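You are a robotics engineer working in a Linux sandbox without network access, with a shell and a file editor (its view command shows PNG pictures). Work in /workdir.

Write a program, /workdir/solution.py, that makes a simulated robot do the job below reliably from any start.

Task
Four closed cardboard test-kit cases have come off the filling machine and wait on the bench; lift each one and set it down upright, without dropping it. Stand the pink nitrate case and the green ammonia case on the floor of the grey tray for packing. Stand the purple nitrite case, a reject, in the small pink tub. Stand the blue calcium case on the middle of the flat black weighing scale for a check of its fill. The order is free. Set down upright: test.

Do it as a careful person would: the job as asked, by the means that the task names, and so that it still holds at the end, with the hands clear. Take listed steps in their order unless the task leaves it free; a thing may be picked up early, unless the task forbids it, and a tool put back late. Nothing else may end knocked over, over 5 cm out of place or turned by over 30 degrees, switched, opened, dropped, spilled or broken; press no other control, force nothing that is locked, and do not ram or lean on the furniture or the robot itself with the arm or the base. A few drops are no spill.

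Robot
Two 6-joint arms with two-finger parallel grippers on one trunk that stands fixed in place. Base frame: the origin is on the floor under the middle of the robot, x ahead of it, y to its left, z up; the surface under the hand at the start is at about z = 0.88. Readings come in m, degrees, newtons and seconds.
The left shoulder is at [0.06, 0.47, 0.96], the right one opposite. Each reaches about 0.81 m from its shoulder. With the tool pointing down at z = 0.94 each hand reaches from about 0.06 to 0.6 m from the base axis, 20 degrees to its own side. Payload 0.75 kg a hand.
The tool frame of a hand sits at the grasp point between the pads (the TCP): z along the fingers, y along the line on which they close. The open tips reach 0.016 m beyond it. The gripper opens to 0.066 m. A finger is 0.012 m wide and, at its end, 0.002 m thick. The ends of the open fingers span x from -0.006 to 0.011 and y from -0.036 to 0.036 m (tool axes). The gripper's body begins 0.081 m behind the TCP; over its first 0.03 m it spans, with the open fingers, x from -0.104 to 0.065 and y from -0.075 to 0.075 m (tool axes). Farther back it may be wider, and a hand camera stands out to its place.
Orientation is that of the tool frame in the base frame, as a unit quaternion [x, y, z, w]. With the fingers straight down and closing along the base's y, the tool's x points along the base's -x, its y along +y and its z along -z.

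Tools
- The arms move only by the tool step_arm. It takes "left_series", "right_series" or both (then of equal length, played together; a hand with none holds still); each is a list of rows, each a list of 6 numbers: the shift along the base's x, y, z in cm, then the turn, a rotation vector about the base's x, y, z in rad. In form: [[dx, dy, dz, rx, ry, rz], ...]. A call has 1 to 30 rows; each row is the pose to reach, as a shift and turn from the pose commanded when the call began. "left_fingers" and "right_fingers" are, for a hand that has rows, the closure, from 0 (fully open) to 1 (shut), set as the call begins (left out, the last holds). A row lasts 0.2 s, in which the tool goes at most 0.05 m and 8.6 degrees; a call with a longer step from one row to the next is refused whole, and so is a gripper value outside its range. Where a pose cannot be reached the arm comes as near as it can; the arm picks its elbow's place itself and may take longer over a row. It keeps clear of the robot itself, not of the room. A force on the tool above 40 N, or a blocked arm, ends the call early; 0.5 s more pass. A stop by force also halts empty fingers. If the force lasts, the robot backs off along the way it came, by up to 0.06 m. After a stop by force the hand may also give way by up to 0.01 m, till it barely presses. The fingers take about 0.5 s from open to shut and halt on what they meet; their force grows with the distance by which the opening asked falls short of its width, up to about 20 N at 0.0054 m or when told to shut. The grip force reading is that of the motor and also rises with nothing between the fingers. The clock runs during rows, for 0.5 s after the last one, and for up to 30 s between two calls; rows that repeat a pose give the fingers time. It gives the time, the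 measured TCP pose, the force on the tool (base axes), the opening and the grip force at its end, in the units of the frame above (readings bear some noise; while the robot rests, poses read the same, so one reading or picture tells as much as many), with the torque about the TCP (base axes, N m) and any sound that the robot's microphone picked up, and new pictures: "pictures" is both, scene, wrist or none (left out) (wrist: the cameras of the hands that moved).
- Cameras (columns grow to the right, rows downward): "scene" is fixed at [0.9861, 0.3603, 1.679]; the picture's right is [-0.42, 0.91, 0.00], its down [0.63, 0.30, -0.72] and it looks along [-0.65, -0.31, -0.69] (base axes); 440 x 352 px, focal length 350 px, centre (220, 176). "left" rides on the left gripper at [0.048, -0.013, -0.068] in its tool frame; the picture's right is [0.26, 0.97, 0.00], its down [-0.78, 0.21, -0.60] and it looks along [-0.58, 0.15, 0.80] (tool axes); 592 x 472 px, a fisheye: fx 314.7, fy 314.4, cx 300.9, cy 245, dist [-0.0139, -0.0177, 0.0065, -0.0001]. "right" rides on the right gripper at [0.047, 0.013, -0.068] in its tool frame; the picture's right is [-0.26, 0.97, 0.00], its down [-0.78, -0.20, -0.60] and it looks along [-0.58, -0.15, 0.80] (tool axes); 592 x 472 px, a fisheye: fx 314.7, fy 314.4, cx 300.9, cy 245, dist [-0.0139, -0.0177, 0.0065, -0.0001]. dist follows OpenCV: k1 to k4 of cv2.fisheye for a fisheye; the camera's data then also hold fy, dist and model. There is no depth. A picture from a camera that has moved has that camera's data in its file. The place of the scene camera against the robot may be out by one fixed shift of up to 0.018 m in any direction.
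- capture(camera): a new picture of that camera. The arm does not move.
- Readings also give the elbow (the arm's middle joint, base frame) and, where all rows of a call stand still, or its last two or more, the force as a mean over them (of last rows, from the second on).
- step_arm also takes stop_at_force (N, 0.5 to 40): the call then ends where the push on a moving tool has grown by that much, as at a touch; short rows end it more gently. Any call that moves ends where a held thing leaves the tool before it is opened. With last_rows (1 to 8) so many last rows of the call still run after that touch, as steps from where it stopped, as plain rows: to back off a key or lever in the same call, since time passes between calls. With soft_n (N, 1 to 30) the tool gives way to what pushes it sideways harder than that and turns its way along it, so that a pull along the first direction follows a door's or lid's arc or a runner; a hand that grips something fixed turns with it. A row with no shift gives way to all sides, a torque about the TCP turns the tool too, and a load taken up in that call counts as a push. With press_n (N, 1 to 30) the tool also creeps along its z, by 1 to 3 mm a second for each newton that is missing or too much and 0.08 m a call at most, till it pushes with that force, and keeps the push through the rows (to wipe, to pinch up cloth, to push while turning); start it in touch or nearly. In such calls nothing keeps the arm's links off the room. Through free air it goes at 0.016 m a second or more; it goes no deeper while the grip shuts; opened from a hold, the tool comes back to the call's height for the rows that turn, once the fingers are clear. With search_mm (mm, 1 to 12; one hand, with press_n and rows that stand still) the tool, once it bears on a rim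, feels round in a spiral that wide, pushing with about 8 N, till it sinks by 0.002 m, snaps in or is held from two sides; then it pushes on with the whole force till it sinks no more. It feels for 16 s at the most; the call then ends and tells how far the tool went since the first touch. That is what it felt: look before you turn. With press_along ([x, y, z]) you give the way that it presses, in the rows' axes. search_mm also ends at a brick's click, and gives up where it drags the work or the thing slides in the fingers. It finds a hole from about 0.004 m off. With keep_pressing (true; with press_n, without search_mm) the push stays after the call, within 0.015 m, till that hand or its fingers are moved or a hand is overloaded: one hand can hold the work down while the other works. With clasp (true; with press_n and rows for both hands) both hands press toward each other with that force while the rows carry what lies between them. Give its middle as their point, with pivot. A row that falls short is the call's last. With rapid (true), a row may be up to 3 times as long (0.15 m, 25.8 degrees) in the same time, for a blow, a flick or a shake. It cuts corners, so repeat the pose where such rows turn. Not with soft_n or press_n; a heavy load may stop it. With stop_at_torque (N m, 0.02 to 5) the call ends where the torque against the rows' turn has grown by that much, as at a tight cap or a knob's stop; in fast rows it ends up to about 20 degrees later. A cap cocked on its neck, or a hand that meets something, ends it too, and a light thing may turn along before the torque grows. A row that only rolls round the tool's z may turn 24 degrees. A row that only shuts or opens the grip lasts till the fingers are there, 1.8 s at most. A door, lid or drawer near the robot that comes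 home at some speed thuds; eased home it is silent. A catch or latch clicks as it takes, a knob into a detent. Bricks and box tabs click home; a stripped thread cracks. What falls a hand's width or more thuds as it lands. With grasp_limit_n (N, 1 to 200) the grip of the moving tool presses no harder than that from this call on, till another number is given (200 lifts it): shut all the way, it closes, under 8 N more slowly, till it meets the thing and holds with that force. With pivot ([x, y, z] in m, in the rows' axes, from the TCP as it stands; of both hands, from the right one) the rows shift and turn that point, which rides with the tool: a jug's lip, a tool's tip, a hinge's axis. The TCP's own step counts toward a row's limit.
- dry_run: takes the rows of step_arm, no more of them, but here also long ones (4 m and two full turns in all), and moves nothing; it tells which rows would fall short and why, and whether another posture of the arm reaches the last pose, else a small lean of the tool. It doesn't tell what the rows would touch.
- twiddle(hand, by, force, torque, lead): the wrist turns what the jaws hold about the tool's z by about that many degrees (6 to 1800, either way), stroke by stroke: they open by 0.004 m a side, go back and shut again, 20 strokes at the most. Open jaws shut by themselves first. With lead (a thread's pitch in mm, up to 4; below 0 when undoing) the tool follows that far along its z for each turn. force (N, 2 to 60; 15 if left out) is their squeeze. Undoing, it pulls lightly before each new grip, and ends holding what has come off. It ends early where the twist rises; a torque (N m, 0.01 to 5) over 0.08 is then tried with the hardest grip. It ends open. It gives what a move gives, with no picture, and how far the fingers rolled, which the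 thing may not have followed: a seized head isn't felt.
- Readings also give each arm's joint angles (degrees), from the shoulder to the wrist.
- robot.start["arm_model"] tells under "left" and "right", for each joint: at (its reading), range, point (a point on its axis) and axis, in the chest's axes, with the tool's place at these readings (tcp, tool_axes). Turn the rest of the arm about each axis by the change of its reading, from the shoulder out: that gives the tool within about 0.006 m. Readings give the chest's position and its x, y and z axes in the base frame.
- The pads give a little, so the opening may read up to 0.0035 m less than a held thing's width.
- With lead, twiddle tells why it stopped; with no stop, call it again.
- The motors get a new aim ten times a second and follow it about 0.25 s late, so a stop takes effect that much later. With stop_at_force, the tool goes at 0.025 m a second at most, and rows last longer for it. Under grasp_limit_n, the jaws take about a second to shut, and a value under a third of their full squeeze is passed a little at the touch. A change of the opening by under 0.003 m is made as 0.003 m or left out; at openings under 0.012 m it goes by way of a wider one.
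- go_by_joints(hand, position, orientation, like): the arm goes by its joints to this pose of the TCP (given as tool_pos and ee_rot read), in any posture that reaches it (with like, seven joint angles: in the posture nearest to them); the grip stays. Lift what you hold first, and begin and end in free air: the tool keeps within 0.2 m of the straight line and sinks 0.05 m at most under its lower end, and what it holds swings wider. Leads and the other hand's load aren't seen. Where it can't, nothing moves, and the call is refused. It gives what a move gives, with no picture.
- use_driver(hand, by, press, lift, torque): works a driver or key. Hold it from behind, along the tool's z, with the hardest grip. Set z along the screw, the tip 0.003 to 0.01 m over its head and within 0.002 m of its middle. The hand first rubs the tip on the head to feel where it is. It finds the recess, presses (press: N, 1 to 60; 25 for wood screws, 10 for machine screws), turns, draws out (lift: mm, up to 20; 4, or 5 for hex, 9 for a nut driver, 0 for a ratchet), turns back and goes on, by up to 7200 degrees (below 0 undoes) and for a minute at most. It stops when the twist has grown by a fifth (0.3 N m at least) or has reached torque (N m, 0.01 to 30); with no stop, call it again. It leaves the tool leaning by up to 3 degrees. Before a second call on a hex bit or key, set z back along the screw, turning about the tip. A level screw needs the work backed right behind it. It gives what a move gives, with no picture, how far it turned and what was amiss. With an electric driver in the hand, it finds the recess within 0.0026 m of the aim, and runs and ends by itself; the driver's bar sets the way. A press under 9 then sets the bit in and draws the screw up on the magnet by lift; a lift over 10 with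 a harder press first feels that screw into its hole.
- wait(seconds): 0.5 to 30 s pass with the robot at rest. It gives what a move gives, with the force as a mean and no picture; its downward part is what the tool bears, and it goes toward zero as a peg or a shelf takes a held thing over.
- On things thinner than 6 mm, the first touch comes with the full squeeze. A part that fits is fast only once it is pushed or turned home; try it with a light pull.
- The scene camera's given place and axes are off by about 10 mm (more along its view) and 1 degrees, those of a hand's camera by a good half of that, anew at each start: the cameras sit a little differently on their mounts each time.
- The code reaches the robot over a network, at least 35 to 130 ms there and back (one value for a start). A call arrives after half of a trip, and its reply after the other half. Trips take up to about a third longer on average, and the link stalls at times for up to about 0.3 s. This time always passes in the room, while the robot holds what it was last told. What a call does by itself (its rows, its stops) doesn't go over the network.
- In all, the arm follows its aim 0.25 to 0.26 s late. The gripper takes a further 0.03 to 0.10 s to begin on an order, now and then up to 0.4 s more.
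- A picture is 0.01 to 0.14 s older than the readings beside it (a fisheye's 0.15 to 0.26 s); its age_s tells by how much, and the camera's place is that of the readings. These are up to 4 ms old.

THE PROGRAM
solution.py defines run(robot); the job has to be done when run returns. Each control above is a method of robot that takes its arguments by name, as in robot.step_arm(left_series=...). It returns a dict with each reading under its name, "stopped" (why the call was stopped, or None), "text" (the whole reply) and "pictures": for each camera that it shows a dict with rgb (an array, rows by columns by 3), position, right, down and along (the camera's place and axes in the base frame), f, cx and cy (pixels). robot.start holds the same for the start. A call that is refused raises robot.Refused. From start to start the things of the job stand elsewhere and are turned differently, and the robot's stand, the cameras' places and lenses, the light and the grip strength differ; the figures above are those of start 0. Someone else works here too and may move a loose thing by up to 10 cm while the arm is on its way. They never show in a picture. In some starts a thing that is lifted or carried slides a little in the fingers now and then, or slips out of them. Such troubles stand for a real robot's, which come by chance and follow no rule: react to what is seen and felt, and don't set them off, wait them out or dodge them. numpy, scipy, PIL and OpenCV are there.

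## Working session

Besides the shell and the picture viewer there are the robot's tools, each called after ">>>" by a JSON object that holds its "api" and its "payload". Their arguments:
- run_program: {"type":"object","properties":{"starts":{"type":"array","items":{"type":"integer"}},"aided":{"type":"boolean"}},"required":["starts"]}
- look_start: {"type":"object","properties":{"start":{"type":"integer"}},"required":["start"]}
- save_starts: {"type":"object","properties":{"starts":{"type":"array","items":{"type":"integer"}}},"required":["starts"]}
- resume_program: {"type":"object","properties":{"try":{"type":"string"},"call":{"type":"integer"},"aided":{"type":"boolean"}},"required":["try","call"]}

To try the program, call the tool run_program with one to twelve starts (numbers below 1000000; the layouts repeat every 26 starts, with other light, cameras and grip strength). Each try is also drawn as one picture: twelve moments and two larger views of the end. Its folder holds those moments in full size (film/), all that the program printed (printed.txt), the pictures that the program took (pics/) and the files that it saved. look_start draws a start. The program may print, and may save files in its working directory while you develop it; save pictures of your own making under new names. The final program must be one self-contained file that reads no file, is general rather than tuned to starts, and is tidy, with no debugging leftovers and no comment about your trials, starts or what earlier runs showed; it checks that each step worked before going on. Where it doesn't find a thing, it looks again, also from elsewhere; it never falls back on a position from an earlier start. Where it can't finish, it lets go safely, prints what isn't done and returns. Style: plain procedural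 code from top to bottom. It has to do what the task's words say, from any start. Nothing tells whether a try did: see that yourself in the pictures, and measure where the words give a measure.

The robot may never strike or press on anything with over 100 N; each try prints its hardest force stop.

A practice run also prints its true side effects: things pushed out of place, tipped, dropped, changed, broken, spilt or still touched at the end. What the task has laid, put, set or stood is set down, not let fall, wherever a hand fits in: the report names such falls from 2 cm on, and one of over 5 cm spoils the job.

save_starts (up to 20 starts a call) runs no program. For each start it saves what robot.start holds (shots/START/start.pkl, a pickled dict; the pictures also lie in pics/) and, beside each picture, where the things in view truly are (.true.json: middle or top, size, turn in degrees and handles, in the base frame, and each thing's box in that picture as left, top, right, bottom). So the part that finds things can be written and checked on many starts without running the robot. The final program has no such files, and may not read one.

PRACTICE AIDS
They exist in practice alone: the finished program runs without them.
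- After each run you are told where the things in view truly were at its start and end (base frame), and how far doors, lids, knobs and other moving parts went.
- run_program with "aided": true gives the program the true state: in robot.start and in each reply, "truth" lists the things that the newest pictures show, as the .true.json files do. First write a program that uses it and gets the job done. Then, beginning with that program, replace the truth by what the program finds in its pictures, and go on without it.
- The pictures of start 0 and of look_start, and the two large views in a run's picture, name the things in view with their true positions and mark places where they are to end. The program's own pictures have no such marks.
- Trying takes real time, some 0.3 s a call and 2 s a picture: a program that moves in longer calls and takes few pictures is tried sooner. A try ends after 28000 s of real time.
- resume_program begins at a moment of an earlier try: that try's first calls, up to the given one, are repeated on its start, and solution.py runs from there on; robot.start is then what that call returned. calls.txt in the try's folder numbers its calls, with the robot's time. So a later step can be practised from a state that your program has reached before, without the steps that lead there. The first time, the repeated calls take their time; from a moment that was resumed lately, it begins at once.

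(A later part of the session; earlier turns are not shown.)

>>> {"api": "run_program", "payload": {"starts": [147,148,149,150,151,152,153,154,155,156,157,158]}}

```text
start 147: the program ran to its end; ended at 393 s after 194 calls; force stops 1, the hardest at 40 N; side effects: none; picture: runs/012_start147/film.png
truly, at the start (base frame, m): nitrate test kit middle [0.369, -0.401, 0.94], turned -55.0 degrees; grey tray top [0.444, -0.087, 0.883], turned -86.0 degrees; ammonia test kit middle [0.352, 0.179, 0.94], turned -64.0 degrees; nitrite test kit middle [0.351, 0.421, 0.94], turned 165.0 degrees; pink tub top [0.516, 0.249, 0.883], turned -104.0 degrees; calcium test kit middle [0.509, -0.301, 0.94], turned -19.0 degrees; bench scale pan top [0.672, -0.05, 0.898], turned 90.0 degrees; grey tray middle [0.444, -0.087, 0.93], turned -86.0 degrees; pencil middle [0.58, -0.22, 0.884], turned 95.0 degrees; pink tub middle [0.516, 0.249, 0.92], turned -104.0 degrees; assembly bench third drawer middle [0.495, -0.295, 0.768], slid to 0.0 (shut 0.0, open 0.34); assembly bench second drawer middle [0.495, 0.195, 0.768], slid to 0.0 (shut 0.0, open 0.34); drill driver direction switch middle [0.672, 0.238, 1.044], slid to -0.005 (shut -0.005, open 0.005); bench scale middle [0.69, -0.05, 0.889], turned 90.0 degrees; drill driver middle [0.678, 0.244, 1.02], turned -15.0 degrees
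truly, at the end (base frame, m): nitrate test kit middle [0.446, -0.142, 0.944], turned 5.0 degrees; ammonia test kit middle [0.422, -0.035, 0.944], turned -65.0 degrees; nitrite test kit middle [0.518, 0.248, 0.944], turned 77.0 degrees; pink tub top [0.516, 0.249, 0.883], turned -104.0 degrees; calcium test kit middle [0.669, -0.047, 0.958], turned 30.0 degrees; bench scale pan top [0.672, -0.05, 0.898], turned 90.0 degrees; pink tub middle [0.516, 0.249, 0.92], turned -104.0 degrees
truly, parts that move: assembly bench third drawer slides from 0 (shut) to 340 (open) mm: 0 at the start, 0 to 0 on the way, 0 at the end; assembly bench second drawer slides from 0 (shut) to 340 (open) mm: 0 at the start, 0 to 0 on the way, 0 at the end; drill driver direction switch slides from -5 (shut) to 5 (open) mm: -5 at the start, -5 to -5 on the way, -5 at the end; drill driver chuck turns from 0 (shut) to 360 (open) degrees: 0 at the start, 0 to 0 on the way, 0 at the end; drill driver trigger slides from 0 (shut) to 8 (open) mm: -0 at the start, -0 to -0 on the way, -0 at the end; assembly bench fourth drawer slides from 0 (shut) to 340 (open) mm: 0 at the start, 0 to 0 on the way, 0 at the end; spare ball valve handle turns from 0 (shut) to 90 (open) degrees: 0 at the start, 0 to 0 on the way, 0 at the end; bench scale tare button slides from 0 (shut) to 2 (open) mm: -0 at the start, -0 to -0 on the way, -0 at the end

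start 148: the program ran to its end; ended at 293 s after 160 calls; force stops 0; side effects: none; picture: runs/012_start148/film.png
truly, at the start (base frame, m): nitrate test kit middle [0.318, -0.296, 0.94], turned -131.0 degrees; grey tray top [0.359, -0.004, 0.883], turned -89.0 degrees; ammonia test kit middle [0.298, 0.206, 0.94], turned 133.0 degrees; nitrite test kit middle [0.319, 0.406, 0.94], turned 98.0 degrees; pink tub top [0.463, 0.276, 0.883], turned -175.0 degrees; calcium test kit middle [0.455, -0.343, 0.94], turned 15.0 degrees; bench scale pan top [0.622, 0.0, 0.898], turned 90.0 degrees; grey tray middle [0.359, -0.004, 0.93], turned -89.0 degrees; pink tub middle [0.463, 0.276, 0.92], turned -175.0 degrees; drill driver direction switch middle [0.622, 0.288, 1.044], slid to -0.005 (shut -0.005, open 0.005); pencil middle [0.53, -0.17, 0.884], turned 95.0 degrees; drill driver middle [0.628, 0.294, 1.02], turned -15.0 degrees; drill driver trigger middle [0.634, 0.314, 1.033], slid to -0.0 (shut 0.0, open 0.008); assembly bench second drawer middle [0.445, 0.245, 0.768], slid to 0.0 (shut 0.0, open 0.34); drill battery middle [0.633, 0.312, 0.905], turned -15.0 degrees; drill driver chuck middle [0.652, 0.382, 1.08], turned to 0.0 degrees (shut 0.0, open 360.0)
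truly, at the end (base frame, m): nitrate test kit middle [0.359, -0.061, 0.944], turned -180.0 degrees; ammonia test kit middle [0.358, 0.055, 0.944], turned -180.0 degrees; nitrite test kit middle [0.466, 0.275, 0.944], turned -176.0 degrees; calcium test kit middle [0.618, 0.001, 0.958], turned 50.0 degrees; bench scale pan top [0.622, 0.0, 0.898], turned 90.0 degrees; pink tub middle [0.465, 0.276, 0.92], turned -176.0 degrees; drill driver direction switch middle [0.622, 0.288, 1.044], slid to -0.005 (shut -0.005, open 0.005); drill driver chuck middle [0.652, 0.382, 1.08], turned to 0.0 degrees (shut 0.0, open 360.0); drill driver middle [0.628, 0.294, 1.02], turned -15.0 degrees; drill driver trigger middle [0.634, 0.314, 1.033], slid to -0.0 (shut 0.0, open 0.008)
truly, parts that move: drill driver direction switch slides from -5 (shut) to 5 (open) mm: -5 at the start, -5 to -5 on the way, -5 at the end; drill driver trigger slides from 0 (shut) to 8 (open) mm: -0 at the start, -0 to -0 on the way, -0 at the end; assembly bench second drawer slides from 0 (shut) to 340 (open) mm: 0 at the start, 0 to 0 on the way, 0 at the end; drill driver chuck turns from 0 (shut) to 360 (open) degrees: 0 at the start, 0 to 0 on the way, 0 at the end; assembly bench third drawer slides from 0 (shut) to 340 (open) mm: 0 at the start, 0 to 0 on the way, 0 at the end; bench scale tare button slides from 0 (shut) to 2 (open) mm: -0 at the start, -0 to -0 on the way, -0 at the end; assembly bench first drawer slides from 0 (shut) to 340 (open) mm: 0 at the start, 0 to 0 on the way, 0 at the end; drill driver battery release button slides from 0 (shut) to 4 (open) mm: -0 at the start, -0 to -0 on the way, -0 at the end

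start 149: the program ran to its end; ended at 250 s after 133 calls; force stops 0; side effects: none; picture: runs/012_start149/film.png
truly, at the start (base frame, m): nitrate test kit middle [0.361, -0.266, 0.94], turned -141.0 degrees; grey tray top [0.4, 0.0, 0.883], turned 90.0 degrees; ammonia test kit middle [0.291, 0.283, 0.94], turned -23.0 degrees; nitrite test kit middle [0.289, 0.417, 0.94], turned 16.0 degrees; pink tub top [0.455, 0.263, 0.883], turned -179.0 degrees; calcium test kit middle [0.52, -0.314, 0.94], turned 114.0 degrees; bench scale pan top [0.622, 0.0, 0.898], turned 90.0 degrees; grey tray middle [0.4, 0.0, 0.93], turned 90.0 degrees; pink tub middle [0.455, 0.263, 0.92], turned -179.0 degrees; pencil middle [0.53, -0.17, 0.884], turned 95.0 degrees; drill driver direction switch middle [0.621, 0.288, 1.044], slid to -0.005 (shut -0.005, open 0.005); drill driver middle [0.628, 0.294, 1.02], turned -15.0 degrees; assembly bench second drawer middle [0.445, 0.245, 0.768], slid to 0.0 (shut 0.0, open 0.34); drill driver trigger middle [0.634, 0.315, 1.033], slid to -0.0 (shut 0.0, open 0.008); drill driver chuck middle [0.652, 0.382, 1.08], turned to 0.0 degrees (shut 0.0, open 360.0); assembly bench third drawer middle [0.445, -0.245, 0.768], slid to 0.0 (shut 0.0, open 0.34)
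truly, at the end (base frame, m): nitrate test kit middle [0.401, -0.056, 0.944], turned -180.0 degrees; grey tray top [0.401, 0.0, 0.883], turned 90.0 degrees; ammonia test kit middle [0.402, 0.06, 0.944], turned -10.0 degrees; nitrite test kit middle [0.459, 0.262, 0.944], turned 1.0 degrees; calcium test kit middle [0.621, -0.003, 0.958], turned -130.0 degrees; pink tub middle [0.456, 0.263, 0.92], turned -179.0 degrees; drill driver direction switch middle [0.621, 0.288, 1.044], slid to -0.005 (shut -0.005, open 0.005); drill driver middle [0.628, 0.294, 1.02], turned -15.0 degrees; drill driver chuck middle [0.652, 0.382, 1.08], turned to 0.0 degrees (shut 0.0, open 360.0); drill driver trigger middle [0.634, 0.315, 1.033], slid to -0.0 (shut 0.0, open 0.008)
truly, parts that move: drill driver direction switch slides from -5 (shut) to 5 (open) mm: -5 at the start, -5 to -5 on the way, -5 at the end; assembly bench second drawer slides from 0 (shut) to 340 (open) mm: 0 at the start, 0 to 0 on the way, 0 at the end; drill driver trigger slides from 0 (shut) to 8 (open) mm: -0 at the start, -0 to -0 on the way, -0 at the end; drill driver chuck turns from 0 (shut) to 360 (open) degrees: 0 at the start, 0 to 0 on the way, 0 at the end; assembly bench third drawer slides from 0 (shut) to 340 (open) mm: 0 at the start, 0 to 0 on the way, 0 at the end; drill driver battery release button slides from 0 (shut) to 4 (open) mm: -0 at the start, -0 to -0 on the way, -0 at the end; spare ball valve handle turns from 0 (shut) to 90 (open) degrees: 0 at the start, 0 to 0 on the way, 0 at the end; bench scale tare button slides from 0 (shut) to 2 (open) mm: -0 at the start, -0 to -0 on the way, -0 at the end

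start 150: the program ran to its end; ended at 245 s after 126 calls; force stops 0; side effects: none; picture: runs/012_start150/film.png
truly, at the start (base frame, m): nitrate test kit middle [0.432, -0.26, 0.94], turned -96.0 degrees; grey tray top [0.4, -0.05, 0.883], turned 90.0 degrees; ammonia test kit middle [0.282, 0.209, 0.94], turned 124.0 degrees; nitrite test kit middle [0.393, 0.399, 0.94], turned 95.0 degrees; pink tub top [0.468, 0.205, 0.883], turned 0.0 degrees; calcium test kit middle [0.423, -0.377, 0.94], turned 5.0 degrees; bench scale pan top [0.622, -0.05, 0.898], turned 90.0 degrees; pink tub middle [0.468, 0.205, 0.92], turned 0.0 degrees; grey tray middle [0.4, -0.05, 0.93], turned 90.0 degrees; hose barb middle [0.572, -0.791, 0.904], turned 111.0 degrees; spare ball valve handle middle [0.618, -0.663, 0.933], turned to 0.0 degrees (shut 0.0, open 90.0); plastic pipe coupling middle [0.576, -0.843, 0.909], turned 82.0 degrees; sanding block middle [0.58, -0.58, 0.893], turned 170.0 degrees; spare ball valve middle [0.62, -0.67, 0.902], turned 104.0 degrees; hose barb middle [0.613, -0.792, 0.904], turned 92.0 degrees; plastic pipe coupling middle [0.629, -0.844, 0.909], turned 100.0 degrees
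truly, at the end (base frame, m): nitrate test kit middle [0.401, -0.108, 0.944], turned -179.0 degrees; ammonia test kit middle [0.401, 0.008, 0.944], turned 150.0 degrees; nitrite test kit middle [0.47, 0.206, 0.944], turned -180.0 degrees; pink tub top [0.47, 0.204, 0.883], turned 0.0 degrees; calcium test kit middle [0.62, -0.045, 0.958], turned 51.0 degrees; pink tub middle [0.47, 0.204, 0.92], turned 0.0 degrees; drill driver chuck middle [0.652, 0.332, 1.08], turned to 0.0 degrees (shut 0.0, open 360.0); drill driver direction switch middle [0.622, 0.238, 1.044], slid to -0.005 (shut -0.005, open 0.005); drill driver trigger middle [0.634, 0.264, 1.033], slid to -0.0 (shut 0.0, open 0.008); drill driver middle [0.628, 0.244, 1.02], turned -15.0 degrees
truly, parts that move: spare ball valve handle turns from 0 (shut) to 90 (open) degrees: 0 at the start, 0 to 0 on the way, 0 at the end; drill driver chuck turns from 0 (shut) to 360 (open) degrees: 0 at the start, 0 to 0 on the way, 0 at the end; drill driver direction switch slides from -5 (shut) to 5 (open) mm: -5 at the start, -5 to -5 on the way, -5 at the end; drill driver trigger slides from 0 (shut) to 8 (open) mm: -0 at the start, -0 to -0 on the way, -0 at the end; drill driver battery release button slides from 0 (shut) to 4 (open) mm: -0 at the start, -0 to -0 on the way, -0 at the end; assembly bench second drawer slides from 0 (shut) to 340 (open) mm: 0 at the start, 0 to 0 on the way, 0 at the end; assembly bench third drawer slides from 0 (shut) to 340 (open) mm: 0 at the start, 0 to 0 on the way, 0 at the end; assembly bench fourth drawer slides from 0 (shut) to 340 (open) mm: 0 at the start, 0 to 0 on the way, 0 at the end

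start 151: the program ran to its end; ended at 254 s after 131 calls; force stops 1, the hardest at 40 N; side effects: none; picture: runs/012_start151/film.png
truly, at the start (base frame, m): nitrate test kit middle [0.361, -0.262, 0.94], turned 99.0 degrees; grey tray top [0.381, 0.033, 0.883], turned 85.0 degrees; ammonia test kit middle [0.287, 0.293, 0.94], turned -28.0 degrees; nitrite test kit middle [0.286, 0.382, 0.94], turned 170.0 degrees; pink tub top [0.425, 0.337, 0.883], turned -95.0 degrees; calcium test kit middle [0.494, -0.305, 0.94], turned 164.0 degrees; bench scale pan top [0.622, 0.05, 0.898], turned 90.0 degrees; grey tray middle [0.381, 0.033, 0.93], turned 85.0 degrees; pink tub middle [0.425, 0.337, 0.92], turned -95.0 degrees; drill driver direction switch middle [0.621, 0.338, 1.044], slid to -0.005 (shut -0.005, open 0.005); drill driver middle [0.628, 0.344, 1.02], turned -15.0 degrees; drill driver trigger middle [0.634, 0.365, 1.033], slid to -0.0 (shut 0.0, open 0.008); pencil middle [0.53, -0.12, 0.884], turned 95.0 degrees; assembly bench second drawer middle [0.445, 0.295, 0.768], slid to 0.0 (shut 0.0, open 0.34); drill driver chuck middle [0.652, 0.432, 1.08], turned to 0.0 degrees (shut 0.0, open 360.0); drill battery middle [0.633, 0.362, 0.905], turned -15.0 degrees
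truly, at the end (base frame, m): nitrate test kit middle [0.376, -0.025, 0.944], turned -166.0 degrees; grey tray top [0.382, 0.034, 0.883], turned 85.0 degrees; ammonia test kit middle [0.387, 0.092, 0.944], turned -6.0 degrees; nitrite test kit middle [0.426, 0.338, 0.944], turned 86.0 degrees; pink tub top [0.426, 0.336, 0.883], turned -95.0 degrees; calcium test kit middle [0.617, 0.05, 0.958], turned -130.0 degrees; bench scale pan top [0.622, 0.05, 0.898], turned 90.0 degrees; pink tub middle [0.426, 0.336, 0.92], turned -95.0 degrees; drill driver direction switch middle [0.621, 0.338, 1.044], slid to -0.005 (shut -0.005, open 0.005); drill driver middle [0.628, 0.344, 1.02], turned -15.0 degrees; drill driver trigger middle [0.634, 0.365, 1.033], slid to -0.0 (shut 0.0, open 0.008); drill driver chuck middle [0.652, 0.432, 1.08], turned to 0.0 degrees (shut 0.0, open 360.0)
truly, parts that move: drill driver direction switch slides from -5 (shut) to 5 (open) mm: -5 at the start, -5 to -5 on the way, -5 at the end; drill driver trigger slides from 0 (shut) to 8 (open) mm: -0 at the start, -0 to -0 on the way, -0 at the end; assembly bench second drawer slides from 0 (shut) to 340 (open) mm: 0 at the start, 0 to 0 on the way, 0 at the end; drill driver chuck turns from 0 (shut) to 360 (open) degrees: 0 at the start, 0 to 0 on the way, 0 at the end; assembly bench third drawer slides from 0 (shut) to 340 (open) mm: 0 at the start, 0 to 0 on the way, 0 at the end; assembly bench fourth drawer slides from 0 (shut) to 340 (open) mm: 0 at the start, 0 to 0 on the way, 0 at the end; bench scale tare button slides from 0 (shut) to 2 (open) mm: -0 at the start, -0 to -0 on the way, -0 at the end; spare ball valve handle turns from 0 (shut) to 90 (open) degrees: 0 at the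 start, 0 to 0 on the way, 0 at the end

start 152: the program ran to its end; ended at 261 s after 133 calls; force stops 0; side effects: none; picture: runs/012_start152/film.png
truly, at the start (base frame, m): nitrate test kit middle [0.408, -0.233, 0.94], turned 6.0 degrees; grey tray top [0.4, 0.0, 0.883], turned 90.0 degrees; ammonia test kit middle [0.3, 0.22, 0.94], turned 90.0 degrees; nitrite test kit middle [0.3, 0.34, 0.94], turned 90.0 degrees; pink tub top [0.441, 0.291, 0.883], turned 63.0 degrees; calcium test kit middle [0.452, -0.313, 0.94], turned 5.0 degrees; bench scale pan top [0.622, 0.0, 0.898], turned 90.0 degrees; grey tray middle [0.4, 0.0, 0.93], turned 90.0 degrees; pink tub middle [0.441, 0.291, 0.92], turned 63.0 degrees; drill driver direction switch middle [0.621, 0.288, 1.044], slid to -0.005 (shut -0.005, open 0.005); drill driver middle [0.628, 0.294, 1.02], turned -15.0 degrees; pencil middle [0.53, -0.17, 0.884], turned 95.0 degrees; drill driver trigger middle [0.634, 0.315, 1.033], slid to -0.0 (shut 0.0, open 0.008); assembly bench second drawer middle [0.445, 0.245, 0.768], slid to 0.0 (shut 0.0, open 0.34); drill battery middle [0.633, 0.312, 0.905], turned -15.0 degrees; drill driver chuck middle [0.652, 0.382, 1.08], turned to 0.0 degrees (shut 0.0, open 360.0)
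truly, at the end (base frame, m): nitrate test kit middle [0.4, -0.062, 0.944], turned 1.0 degrees; ammonia test kit middle [0.401, 0.058, 0.944], turned 180.0 degrees; nitrite test kit middle [0.441, 0.291, 0.944], turned -118.0 degrees; pink tub top [0.441, 0.291, 0.883], turned 62.0 degrees; calcium test kit middle [0.617, -0.003, 0.958], turned 62.0 degrees; pink tub middle [0.441, 0.291, 0.92], turned 62.0 degrees; drill driver direction switch middle [0.621, 0.288, 1.044], slid to -0.005 (shut -0.005, open 0.005); drill driver chuck middle [0.652, 0.382, 1.08], turned to 0.0 degrees (shut 0.0, open 360.0); drill driver middle [0.628, 0.294, 1.02], turned -15.0 degrees; drill driver trigger middle [0.634, 0.315, 1.033], slid to -0.0 (shut 0.0, open 0.008)
truly, parts that move: drill driver direction switch slides from -5 (shut) to 5 (open) mm: -5 at the start, -5 to -5 on the way, -5 at the end; drill driver trigger slides from 0 (shut) to 8 (open) mm: -0 at the start, -0 to -0 on the way, -0 at the end; assembly bench second drawer slides from 0 (shut) to 340 (open) mm: 0 at the start, 0 to 0 on the way, 0 at the end; drill driver chuck turns from 0 (shut) to 360 (open) degrees: 0 at the start, 0 to 0 on the way, 0 at the end; drill driver battery release button slides from 0 (shut) to 4 (open) mm: -0 at the start, -0 to -0 on the way, -0 at the end; butt hinge leaf turns from 0 (shut) to 175 (open) degrees: -0 at the start, -0 to -0 on the way, -0 at the end; assembly bench third drawer slides from 0 (shut) to 340 (open) mm: 0 at the start, 0 to 0 on the way, 0 at the end; bench scale tare button slides from 0 (shut) to 2 (open) mm: -0 at the start, -0 to -0 on the way, -0 at the end

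start 153: the program ran to its end; ended at 256 s after 136 calls; force stops 0; side effects: none; picture: runs/012_start153/film.png
truly, at the start (base frame, m): nitrate test kit middle [0.302, -0.274, 0.94], turned -172.0 degrees; grey tray top [0.4, -0.05, 0.883], turned 90.0 degrees; ammonia test kit middle [0.297, 0.184, 0.94], turned 126.0 degrees; nitrite test kit middle [0.339, 0.37, 0.94], turned -118.0 degrees; pink tub top [0.467, 0.211, 0.883], turned -172.0 degrees; calcium test kit middle [0.413, -0.356, 0.94], turned 95.0 degrees; bench scale pan top [0.622, -0.05, 0.898], turned 90.0 degrees; grey tray middle [0.4, -0.05, 0.93], turned 90.0 degrees; pink tub middle [0.467, 0.211, 0.92], turned -172.0 degrees; drill driver direction switch middle [0.622, 0.238, 1.044], slid to -0.005 (shut -0.005, open 0.005); drill driver middle [0.628, 0.244, 1.02], turned -15.0 degrees; drill driver trigger middle [0.634, 0.264, 1.033], slid to -0.0 (shut 0.0, open 0.008); pencil middle [0.53, -0.22, 0.884], turned 95.0 degrees; assembly bench second drawer middle [0.445, 0.195, 0.768], slid to 0.0 (shut 0.0, open 0.34); drill driver chuck middle [0.652, 0.332, 1.08], turned to 0.0 degrees (shut 0.0, open 360.0); drill battery middle [0.633, 0.262, 0.905], turned -15.0 degrees
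truly, at the end (base frame, m): nitrate test kit middle [0.402, -0.105, 0.944], turned -179.0 degrees; grey tray top [0.4, -0.05, 0.883], turned 90.0 degrees; ammonia test kit middle [0.4, 0.005, 0.944], turned 160.0 degrees; nitrite test kit middle [0.468, 0.209, 0.944], turned 8.0 degrees; calcium test kit middle [0.618, -0.045, 0.958], turned 41.0 degrees; bench scale pan top [0.622, -0.05, 0.898], turned 90.0 degrees; pink tub middle [0.469, 0.21, 0.92], turned -172.0 degrees; drill driver chuck middle [0.652, 0.332, 1.08], turned to 0.0 degrees (shut 0.0, open 360.0); drill driver direction switch middle [0.622, 0.238, 1.044], slid to -0.005 (shut -0.005, open 0.005); drill driver trigger middle [0.634, 0.264, 1.033], slid to -0.0 (shut 0.0, open 0.008); drill driver middle [0.628, 0.244, 1.02], turned -15.0 degrees
truly, parts that move: drill driver direction switch slides from -5 (shut) to 5 (open) mm: -5 at the start, -5 to -5 on the way, -5 at the end; drill driver trigger slides from 0 (shut) to 8 (open) mm: -0 at the start, -0 to -0 on the way, -0 at the end; assembly bench second drawer slides from 0 (shut) to 340 (open) mm: 0 at the start, 0 to 0 on the way, 0 at the end; drill driver chuck turns from 0 (shut) to 360 (open) degrees: 0 at the start, 0 to 0 on the way, 0 at the end; assembly bench third drawer slides from 0 (shut) to 340 (open) mm: 0 at the start, 0 to 0 on the way, 0 at the end; assembly bench fourth drawer slides from 0 (shut) to 340 (open) mm: 0 at the start, 0 to 0 on the way, 0 at the end; bench scale tare button slides from 0 (shut) to 2 (open) mm: -0 at the start, -0 to -0 on the way, -0 at the end; moisture meter power switch turns from -7 (shut) to 7 (open) degrees: -7 at the start, -7 to -7 on the way, -7 at the end

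start 154: the program ran to its end; ended at 229 s after 119 calls; force stops 0; side effects: none; picture: runs/012_start154/film.png
truly, at the start (base frame, m): nitrate test kit middle [0.368, -0.274, 0.94], turned -177.0 degrees; grey tray top [0.367, -0.074, 0.883], turned -95.0 degrees; ammonia test kit middle [0.299, 0.18, 0.94], turned 150.0 degrees; nitrite test kit middle [0.378, 0.452, 0.94], turned 166.0 degrees; pink tub top [0.464, 0.263, 0.883], turned -2.0 degrees; calcium test kit middle [0.46, -0.303, 0.94], turned 94.0 degrees; bench scale pan top [0.622, 0.0, 0.898], turned 90.0 degrees; grey tray middle [0.367, -0.074, 0.93], turned -95.0 degrees; pink tub middle [0.464, 0.263, 0.92], turned -2.0 degrees; drill driver direction switch middle [0.622, 0.288, 1.044], slid to -0.005 (shut -0.005, open 0.005); drill driver middle [0.628, 0.294, 1.02], turned -15.0 degrees; drill driver trigger middle [0.634, 0.314, 1.033], slid to -0.0 (shut 0.0, open 0.008); assembly bench second drawer middle [0.445, 0.245, 0.768], slid to 0.0 (shut 0.0, open 0.34); pencil middle [0.53, -0.17, 0.884], turned 95.0 degrees; drill battery middle [0.633, 0.312, 0.905], turned -15.0 degrees; drill driver chuck middle [0.652, 0.382, 1.08], turned to 0.0 degrees (shut 0.0, open 360.0)
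truly, at the end (base frame, m): nitrate test kit middle [0.362, -0.132, 0.944], turned 176.0 degrees; grey tray top [0.368, -0.074, 0.883], turned -95.0 degrees; ammonia test kit middle [0.375, -0.023, 0.944], turned 148.0 degrees; nitrite test kit middle [0.467, 0.262, 0.944], turned 177.0 degrees; calcium test kit middle [0.618, 0.001, 0.958], turned 50.0 degrees; bench scale pan top [0.622, 0.0, 0.898], turned 90.0 degrees; pink tub middle [0.466, 0.262, 0.92], turned -2.0 degrees; drill driver direction switch middle [0.622, 0.288, 1.044], slid to -0.005 (shut -0.005, open 0.005); grey tray middle [0.368, -0.074, 0.93], turned -95.0 degrees; drill driver chuck middle [0.652, 0.382, 1.08], turned to 0.0 degrees (shut 0.0, open 360.0); drill driver middle [0.628, 0.294, 1.02], turned -15.0 degrees; drill driver trigger middle [0.634, 0.314, 1.033], slid to -0.0 (shut 0.0, open 0.008)
truly, parts that move: drill driver direction switch slides from -5 (shut) to 5 (open) mm: -5 at the start, -5 to -5 on the way, -5 at the end; drill driver trigger slides from 0 (shut) to 8 (open) mm: -0 at the start, -0 to -0 on the way, -0 at the end; assembly bench second drawer slides from 0 (shut) to 340 (open) mm: 0 at the start, 0 to 0 on the way, 0 at the end; drill driver chuck turns from 0 (shut) to 360 (open) degrees: 0 at the start, 0 to 0 on the way, 0 at the end; spare ball valve handle turns from 0 (shut) to 90 (open) degrees: 0 at the start, 0 to 0 on the way, 0 at the end; assembly bench third drawer slides from 0 (shut) to 340 (open) mm: 0 at the start, 0 to 0 on the way, 0 at the end; assembly bench fourth drawer slides from 0 (shut) to 340 (open) mm: 0 at the start, 0 to 0 on the way, 0 at the end; moisture meter power switch turns from -7 (shut) to 7 (open) degrees: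 -7 at the start, -7 to -7 on the way, -7 at the end

start 155: the program ran to its end; ended at 261 s after 132 calls; force stops 0; side effects: none; picture: runs/012_start155/film.png
truly, at the start (base frame, m): nitrate test kit middle [0.327, -0.358, 0.94], turned -150.0 degrees; grey tray top [0.37, -0.009, 0.883], turned 105.0 degrees; ammonia test kit middle [0.309, 0.234, 0.94], turned 89.0 degrees; nitrite test kit middle [0.293, 0.434, 0.94], turned -52.0 degrees; pink tub top [0.458, 0.339, 0.883], turned 3.0 degrees; calcium test kit middle [0.508, -0.355, 0.94], turned -165.0 degrees; bench scale pan top [0.622, 0.0, 0.898], turned 90.0 degrees; grey tray middle [0.37, -0.009, 0.93], turned 105.0 degrees; pencil middle [0.53, -0.17, 0.884], turned 95.0 degrees; pink tub middle [0.458, 0.339, 0.92], turned 3.0 degrees; assembly bench second drawer middle [0.445, 0.245, 0.768], slid to 0.0 (shut 0.0, open 0.34); drill driver direction switch middle [0.621, 0.288, 1.044], slid to -0.005 (shut -0.005, open 0.005); assembly bench third drawer middle [0.445, -0.245, 0.768], slid to 0.0 (shut 0.0, open 0.34); drill driver middle [0.628, 0.294, 1.02], turned -15.0 degrees; bench scale middle [0.64, 0.0, 0.889], turned 90.0 degrees; drill driver trigger middle [0.634, 0.315, 1.033], slid to -0.0 (shut 0.0, open 0.008)
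truly, at the end (base frame, m): nitrate test kit middle [0.388, -0.065, 0.944], turned -165.0 degrees; grey tray top [0.371, -0.009, 0.883], turned 105.0 degrees; ammonia test kit middle [0.356, 0.051, 0.944], turned -176.0 degrees; nitrite test kit middle [0.461, 0.339, 0.944], turned 3.0 degrees; calcium test kit middle [0.618, 0.0, 0.958], turned -139.0 degrees; pink tub middle [0.461, 0.339, 0.92], turned 3.0 degrees; drill driver direction switch middle [0.621, 0.288, 1.044], slid to -0.005 (shut -0.005, open 0.005); drill driver middle [0.628, 0.294, 1.02], turned -15.0 degrees; drill driver chuck middle [0.652, 0.382, 1.08], turned to 0.0 degrees (shut 0.0, open 360.0); drill driver trigger middle [0.634, 0.315, 1.033], slid to -0.0 (shut 0.0, open 0.008)
truly, parts that move: assembly bench second drawer slides from 0 (shut) to 340 (open) mm: 0 at the start, 0 to 0 on the way, 0 at the end; drill driver direction switch slides from -5 (shut) to 5 (open) mm: -5 at the start, -5 to -5 on the way, -5 at the end; assembly bench third drawer slides from 0 (shut) to 340 (open) mm: 0 at the start, 0 to 0 on the way, 0 at the end; drill driver trigger slides from 0 (shut) to 8 (open) mm: -0 at the start, -0 to -0 on the way, -0 at the end; drill driver chuck turns from 0 (shut) to 360 (open) degrees: 0 at the start, 0 to 0 on the way, 0 at the end; drill driver battery release button slides from 0 (shut) to 4 (open) mm: -0 at the start, -0 to -0 on the way, -0 at the end; assembly bench fourth drawer slides from 0 (shut) to 340 (open) mm: 0 at the start, 0 to 0 on the way, 0 at the end; spare ball valve handle turns from 0 (shut) to 90 (open) degrees: 0 at the start, 0 to 0 on the way, 0 at the end

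start 156: the program ran to its end; ended at 250 s after 128 calls; force stops 0; side effects: none; picture: runs/012_start156/film.png
truly, at the start (base frame, m): nitrate test kit middle [0.338, -0.251, 0.94], turned 117.0 degrees; grey tray top [0.388, -0.024, 0.883], turned -98.0 degrees; ammonia test kit middle [0.294, 0.249, 0.94], turned 170.0 degrees; nitrite test kit middle [0.329, 0.466, 0.94], turned 81.0 degrees; pink tub top [0.462, 0.285, 0.883], turned -11.0 degrees; calcium test kit middle [0.544, -0.343, 0.94], turned -102.0 degrees; bench scale pan top [0.622, 0.0, 0.898], turned 90.0 degrees; grey tray middle [0.388, -0.024, 0.93], turned -98.0 degrees; pink tub middle [0.462, 0.285, 0.92], turned -11.0 degrees; pencil middle [0.53, -0.17, 0.884], turned 95.0 degrees; drill driver direction switch middle [0.621, 0.288, 1.044], slid to -0.005 (shut -0.005, open 0.005); assembly bench third drawer middle [0.445, -0.245, 0.768], slid to 0.0 (shut 0.0, open 0.34); drill driver middle [0.628, 0.294, 1.02], turned -15.0 degrees; assembly bench second drawer middle [0.445, 0.245, 0.768], slid to 0.0 (shut 0.0, open 0.34); drill driver trigger middle [0.634, 0.315, 1.033], slid to -0.0 (shut 0.0, open 0.008); bench scale middle [0.64, 0.0, 0.889], turned 90.0 degrees
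truly, at the end (base frame, m): nitrate test kit middle [0.383, -0.081, 0.944], turned -6.0 degrees; grey tray top [0.389, -0.023, 0.883], turned -98.0 degrees; ammonia test kit middle [0.396, 0.038, 0.944], turned 172.0 degrees; nitrite test kit middle [0.466, 0.284, 0.944], turned -10.0 degrees; pink tub top [0.464, 0.285, 0.883], turned -11.0 degrees; calcium test kit middle [0.619, 0.002, 0.958], turned -130.0 degrees; bench scale pan top [0.622, 0.0, 0.898], turned 90.0 degrees; pink tub middle [0.464, 0.285, 0.92], turned -11.0 degrees; drill driver direction switch middle [0.621, 0.288, 1.044], slid to -0.005 (shut -0.005, open 0.005); drill driver middle [0.628, 0.294, 1.02], turned -15.0 degrees; drill driver chuck middle [0.652, 0.382, 1.08], turned to 0.0 degrees (shut 0.0, open 360.0); drill driver trigger middle [0.634, 0.315, 1.033], slid to -0.0 (shut 0.0, open 0.008)
truly, parts that move: drill driver direction switch slides from -5 (shut) to 5 (open) mm: -5 at the start, -5 to -5 on the way, -5 at the end; assembly bench third drawer slides from 0 (shut) to 340 (open) mm: 0 at the start, 0 to 0 on the way, 0 at the end; assembly bench second drawer slides from 0 (shut) to 340 (open) mm: 0 at the start, 0 to 0 on the way, 0 at the end; drill driver trigger slides from 0 (shut) to 8 (open) mm: -0 at the start, -0 to -0 on the way, -0 at the end; drill driver chuck turns from 0 (shut) to 360 (open) degrees: 0 at the start, 0 to 0 on the way, 0 at the end; hot glue gun trigger slides from 0 (shut) to 12 (open) mm: -0 at the start, -0 to -0 on the way, -0 at the end; assembly bench fourth drawer slides from 0 (shut) to 340 (open) mm: 0 at the start, 0 to 0 on the way, 0 at the end; bench scale tare button slides from 0 (shut) to 2 (open) mm: -0 at the start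, -0 to -0 on the way, -0 at the end

start 157: the program ran to its end; ended at 253 s after 136 calls; force stops 0; side effects: none; picture: runs/012_start157/film.png
truly, at the start (base frame, m): nitrate test kit middle [0.368, -0.274, 0.94], turned 91.0 degrees; grey tray top [0.4, 0.0, 0.883], turned 90.0 degrees; ammonia test kit middle [0.282, 0.223, 0.94], turned -48.0 degrees; nitrite test kit middle [0.299, 0.397, 0.94], turned -68.0 degrees; pink tub top [0.476, 0.256, 0.883], turned 180.0 degrees; calcium test kit middle [0.467, -0.286, 0.94], turned -137.0 degrees; bench scale pan top [0.622, 0.0, 0.898], turned 90.0 degrees; grey tray middle [0.4, 0.0, 0.93], turned 90.0 degrees; pink tub middle [0.476, 0.256, 0.92], turned 180.0 degrees; drill driver direction switch middle [0.622, 0.288, 1.044], slid to -0.005 (shut -0.005, open 0.005); pencil middle [0.53, -0.17, 0.884], turned 95.0 degrees; drill driver middle [0.628, 0.294, 1.02], turned -15.0 degrees; drill driver trigger middle [0.634, 0.314, 1.033], slid to -0.0 (shut 0.0, open 0.008); assembly bench second drawer middle [0.445, 0.245, 0.768], slid to 0.0 (shut 0.0, open 0.34); assembly bench third drawer middle [0.445, -0.245, 0.768], slid to 0.0 (shut 0.0, open 0.34); drill battery middle [0.633, 0.312, 0.905], turned -15.0 degrees
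truly, at the end (base frame, m): nitrate test kit middle [0.402, -0.055, 0.944], turned -180.0 degrees; ammonia test kit middle [0.401, 0.06, 0.944], turned 0.0 degrees; nitrite test kit middle [0.479, 0.255, 0.944], turned 1.0 degrees; pink tub top [0.478, 0.255, 0.883], turned 180.0 degrees; calcium test kit middle [0.623, 0.001, 0.958], turned -121.0 degrees; bench scale pan top [0.622, 0.0, 0.898], turned 90.0 degrees; pink tub middle [0.478, 0.255, 0.92], turned 180.0 degrees; drill driver direction switch middle [0.622, 0.288, 1.044], slid to -0.005 (shut -0.005, open 0.005); drill driver chuck middle [0.652, 0.382, 1.08], turned to 0.0 degrees (shut 0.0, open 360.0); drill driver middle [0.628, 0.294, 1.02], turned -15.0 degrees; drill driver trigger middle [0.634, 0.314, 1.033], slid to -0.0 (shut 0.0, open 0.008)
truly, parts that move: drill driver direction switch slides from -5 (shut) to 5 (open) mm: -5 at the start, -5 to -5 on the way, -5 at the end; drill driver trigger slides from 0 (shut) to 8 (open) mm: -0 at the start, -0 to -0 on the way, -0 at the end; assembly bench second drawer slides from 0 (shut) to 340 (open) mm: 0 at the start, 0 to 0 on the way, 0 at the end; assembly bench third drawer slides from 0 (shut) to 340 (open) mm: 0 at the start, 0 to 0 on the way, 0 at the end; drill driver chuck turns from 0 (shut) to 360 (open) degrees: 0 at the start, 0 to 0 on the way, 0 at the end; drill driver battery release button slides from 0 (shut) to 4 (open) mm: -0 at the start, -0 to -0 on the way, -0 at the end; spare ball valve handle turns from 0 (shut) to 90 (open) degrees: 0 at the start, 0 to 0 on the way, 0 at the end; moisture meter power switch turns from -7 (shut) to 7 (open) degrees: -7 at the start, -7 to -7 on the way, -7 at the end

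start 158: the program ran to its end; ended at 249 s after 131 calls; force stops 0; side effects: none; picture: runs/012_start158/film.png
truly, at the start (base frame, m): nitrate test kit middle [0.365, -0.257, 0.94], turned 173.0 degrees; grey tray top [0.336, -0.013, 0.883], turned 90.0 degrees; ammonia test kit middle [0.276, 0.263, 0.94], turned 101.0 degrees; nitrite test kit middle [0.273, 0.412, 0.94], turned 88.0 degrees; pink tub top [0.447, 0.261, 0.883], turned -10.0 degrees; calcium test kit middle [0.459, -0.372, 0.94], turned 151.0 degrees; bench scale pan top [0.622, 0.0, 0.898], turned 90.0 degrees; grey tray middle [0.336, -0.013, 0.93], turned 90.0 degrees; pink tub middle [0.447, 0.261, 0.92], turned -10.0 degrees; pencil middle [0.53, -0.17, 0.884], turned 95.0 degrees; drill driver direction switch middle [0.621, 0.288, 1.044], slid to -0.005 (shut -0.005, open 0.005); drill driver middle [0.628, 0.294, 1.02], turned -15.0 degrees; drill driver trigger middle [0.634, 0.315, 1.033], slid to -0.0 (shut 0.0, open 0.008); assembly bench second drawer middle [0.445, 0.245, 0.768], slid to 0.0 (shut 0.0, open 0.34); drill driver chuck middle [0.652, 0.382, 1.08], turned to 0.0 degrees (shut 0.0, open 360.0); assembly bench third drawer middle [0.445, -0.245, 0.768], slid to 0.0 (shut 0.0, open 0.34)
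truly, at the end (base frame, m): nitrate test kit middle [0.335, -0.069, 0.944], turned -179.0 degrees; grey tray top [0.336, -0.013, 0.883], turned 90.0 degrees; ammonia test kit middle [0.338, 0.049, 0.944], turned 180.0 degrees; nitrite test kit middle [0.45, 0.26, 0.944], turned 170.0 degrees; calcium test kit middle [0.62, 0.002, 0.958], turned -139.0 degrees; pink tub middle [0.449, 0.261, 0.92], turned -10.0 degrees; drill driver direction switch middle [0.621, 0.288, 1.044], slid to -0.005 (shut -0.005, open 0.005); drill driver middle [0.628, 0.294, 1.02], turned -15.0 degrees; drill driver chuck middle [0.652, 0.382, 1.08], turned to 0.0 degrees (shut 0.0, open 360.0); drill driver trigger middle [0.634, 0.315, 1.033], slid to -0.0 (shut 0.0, open 0.008)
truly, parts that move: drill driver direction switch slides from -5 (shut) to 5 (open) mm: -5 at the start, -5 to -5 on the way, -5 at the end; drill driver trigger slides from 0 (shut) to 8 (open) mm: -0 at the start, -0 to -0 on the way, -0 at the end; assembly bench second drawer slides from 0 (shut) to 340 (open) mm: 0 at the start, 0 to 0 on the way, 0 at the end; drill driver chuck turns from 0 (shut) to 360 (open) degrees: 0 at the start, 0 to 0 on the way, 0 at the end; assembly bench third drawer slides from 0 (shut) to 340 (open) mm: 0 at the start, 0 to 0 on the way, 0 at the end; drill driver battery release button slides from 0 (shut) to 4 (open) mm: -0 at the start, -0 to -0 on the way, -0 at the end; bench scale tare button slides from 0 (shut) to 2 (open) mm: -0 at the start, -0 to -0 on the way, -0 at the end; assembly bench fourth drawer slides from 0 (shut) to 340 (open) mm: 0 at the start, 0 to 0 on the way, 0 at the end
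```

```bash
cd /workdir && ls runs | tail -20 && for f in runs/012_*/printed.txt; do echo "== $f"; cat $f; done; ls runs/012_start147; wc -l solution.py
```

```text
010_start139
010_start140
011_start141
011_start142
011_start143
011_start144
011_start145
011_start146
012_start147
012_start148
012_start149
012_start150
012_start151
012_start152
012_start153
012_start154
012_start155
012_start156
012_start157
012_start158
== runs/012_start147/printed.txt
== runs/012_start148/printed.txt
== runs/012_start149/printed.txt
== runs/012_start150/printed.txt
== runs/012_start151/printed.txt
== runs/012_start152/printed.txt
== runs/012_start153/printed.txt
== runs/012_start154/printed.txt
== runs/012_start155/printed.txt
== runs/012_start156/printed.txt
== runs/012_start157/printed.txt
== runs/012_start158/printed.txt
calls.txt
film
film.png
pics
printed.txt
solution.py
1353 solution.py
```

```bash
cd /workdir && cut -c1-170 runs/012_start147/calls.txt | head -220
```

```text
1 3.3 s step_arm
2 4.1 s step_arm
3 7.2 s step_arm
4 8.0 s step_arm
5 10.9 s step_arm
6 11.7 s step_arm
7 16.8 s step_arm
8 17.6 s step_arm
9 20.3 s step_arm
10 21.1 s step_arm
11 21.5 s capture
12 37.3 s step_arm
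13 38.4 s step_arm
14 39.4 s step_arm
15 40.5 s step_arm
16 42.4 s step_arm
17 43.7 s step_arm
18 44.5 s step_arm
19 46.9 s step_arm
20 48.0 s step_arm
21 49.0 s step_arm
22 50.6 s step_arm
23 52.3 s step_arm
24 53.1 s step_arm
25 57.1 s step_arm
26 58.4 s step_arm
27 63.4 s step_arm
28 64.4 s step_arm
29 65.3 s step_arm
30 68.9 s step_arm
31 70.9 s step_arm
32 72.3 s step_arm
33 73.6 s step_arm
34 74.4 s step_arm
35 77.0 s step_arm
36 78.2 s step_arm
37 79.3 s step_arm
38 80.3 s step_arm
39 81.3 s step_arm
40 82.4 s step_arm
41 84.0 s step_arm
42 86.5 s step_arm
43 87.3 s step_arm
44 93.0 s step_arm
45 96.4 s step_arm
46 97.5 s step_arm
47 98.3 s step_arm
48 100.3 s step_arm
49 101.4 s step_arm
50 102.2 s step_arm
51 104.6 s step_arm
52 106.2 s step_arm
53 107.9 s step_arm
54 108.7 s step_arm
55 112.6 s step_arm
56 119.3 s step_arm
57 120.5 s step_arm
58 121.3 s step_arm
59 123.8 s step_arm
60 125.0 s step_arm
61 126.0 s step_arm
62 128.3 s step_arm
63 130.1 s step_arm
64 131.6 s step_arm
65 132.4 s step_arm
66 134.8 s step_arm
67 135.8 s step_arm
68 136.8 s step_arm
69 137.9 s step_arm
70 138.9 s step_arm
71 139.9 s step_arm
72 141.0 s step_arm
73 142.0 s step_arm
74 143.7 s step_arm
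75 146.1 s step_arm
76 146.9 s step_arm
77 153.2 s step_arm
78 154.0 s step_arm
79 156.0 s step_arm
80 157.1 s step_arm
81 157.9 s step_arm
82 160.5 s step_arm
83 161.6 s step_arm
84 163.2 s step_arm
85 164.8 s step_arm
86 165.7 s step_arm
87 169.8 s step_arm
88 174.6 s step_arm
89 175.7 s step_arm
90 176.7 s step_arm
91 177.5 s step_arm
92 181.0 s step_arm
93 182.6 s step_arm
94 183.8 s step_arm
95 184.8 s step_arm
96 187.2 s step_arm
97 188.4 s step_arm
98 189.6 s step_arm
99 190.7 s step_arm
100 191.7 s step_arm
101 192.7 s step_arm
102 193.8 s step_arm
103 194.8 s step_arm
104 196.4 s step_arm
105 199.3 s step_arm
106 200.2 s step_arm
107 206.0 s step_arm
108 211.3 s step_arm
109 212.3 s step_arm
110 213.3 s step_arm
111 214.2 s step_arm
112 216.4 s step_arm
113 217.4 s step_arm
114 218.2 s step_arm
115 219.7 s step_arm
116 222.1 s step_arm
117 223.2 s step_arm
118 224.9 s step_arm
119 226.5 s step_arm
120 227.3 s step_arm
121 230.9 s step_arm
122 237.0 s step_arm
123 238.2 s step_arm
124 239.2 s step_arm
125 240.4 s step_arm
126 241.2 s step_arm
127 243.6 s step_arm
128 249.5 s step_arm
129 250.7 s step_arm
130 251.6 s step_arm
131 255.3 s step_arm
132 256.1 s step_arm
133 260.8 s step_arm
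134 261.6 s step_arm
135 264.4 s step_arm
136 265.3 s step_arm
137 267.7 s step_arm
138 268.6 s step_arm
139 271.6 s step_arm
140 272.5 s step_arm
141 275.3 s step_arm
142 276.1 s step_arm
143 281.2 s step_arm
144 282.0 s step_arm
145 284.7 s step_arm
146 285.5 s step_arm
147 286.7 s step_arm
148 293.8 s step_arm
149 299.9 s step_arm
150 300.9 s step_arm
151 301.9 s step_arm
152 303.0 s step_arm
153 303.8 s step_arm
154 305.7 s step_arm
155 308.1 s step_arm
156 309.3 s step_arm
157 310.9 s step_arm
158 317.0 s step_arm
159 318.0 s step_arm
160 318.8 s step_arm
161 322.6 s step_arm
162 323.5 s step_arm
163 328.1 s step_arm
164 329.1 s step_arm
165 331.9 s step_arm
166 332.7 s step_arm
167 335.2 s step_arm
168 336.0 s step_arm
169 339.1 s step_arm
170 339.9 s step_arm
171 342.7 s step_arm
172 343.6 s step_arm
173 348.7 s step_arm
174 349.5 s step_arm
175 352.1 s step_arm
176 353.0 s step_arm
177 354.1 s step_arm
178 360.0 s step_arm
179 366.4 s step_arm
180 367.3 s step_arm
181 370.0 s step_arm
182 371.3 s step_arm
183 372.1 s step_arm
184 374.3 s step_arm
185 375.3 s step_arm
186 376.3 s step_arm
187 377.4 s step_arm
188 378.4 s step_arm
189 380.1 s step_arm
190 381.8 s step_arm
191 385.8 s step_arm
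192 386.7 s step_arm
193 392.6 s step_arm
194 393.4 s step_arm
```

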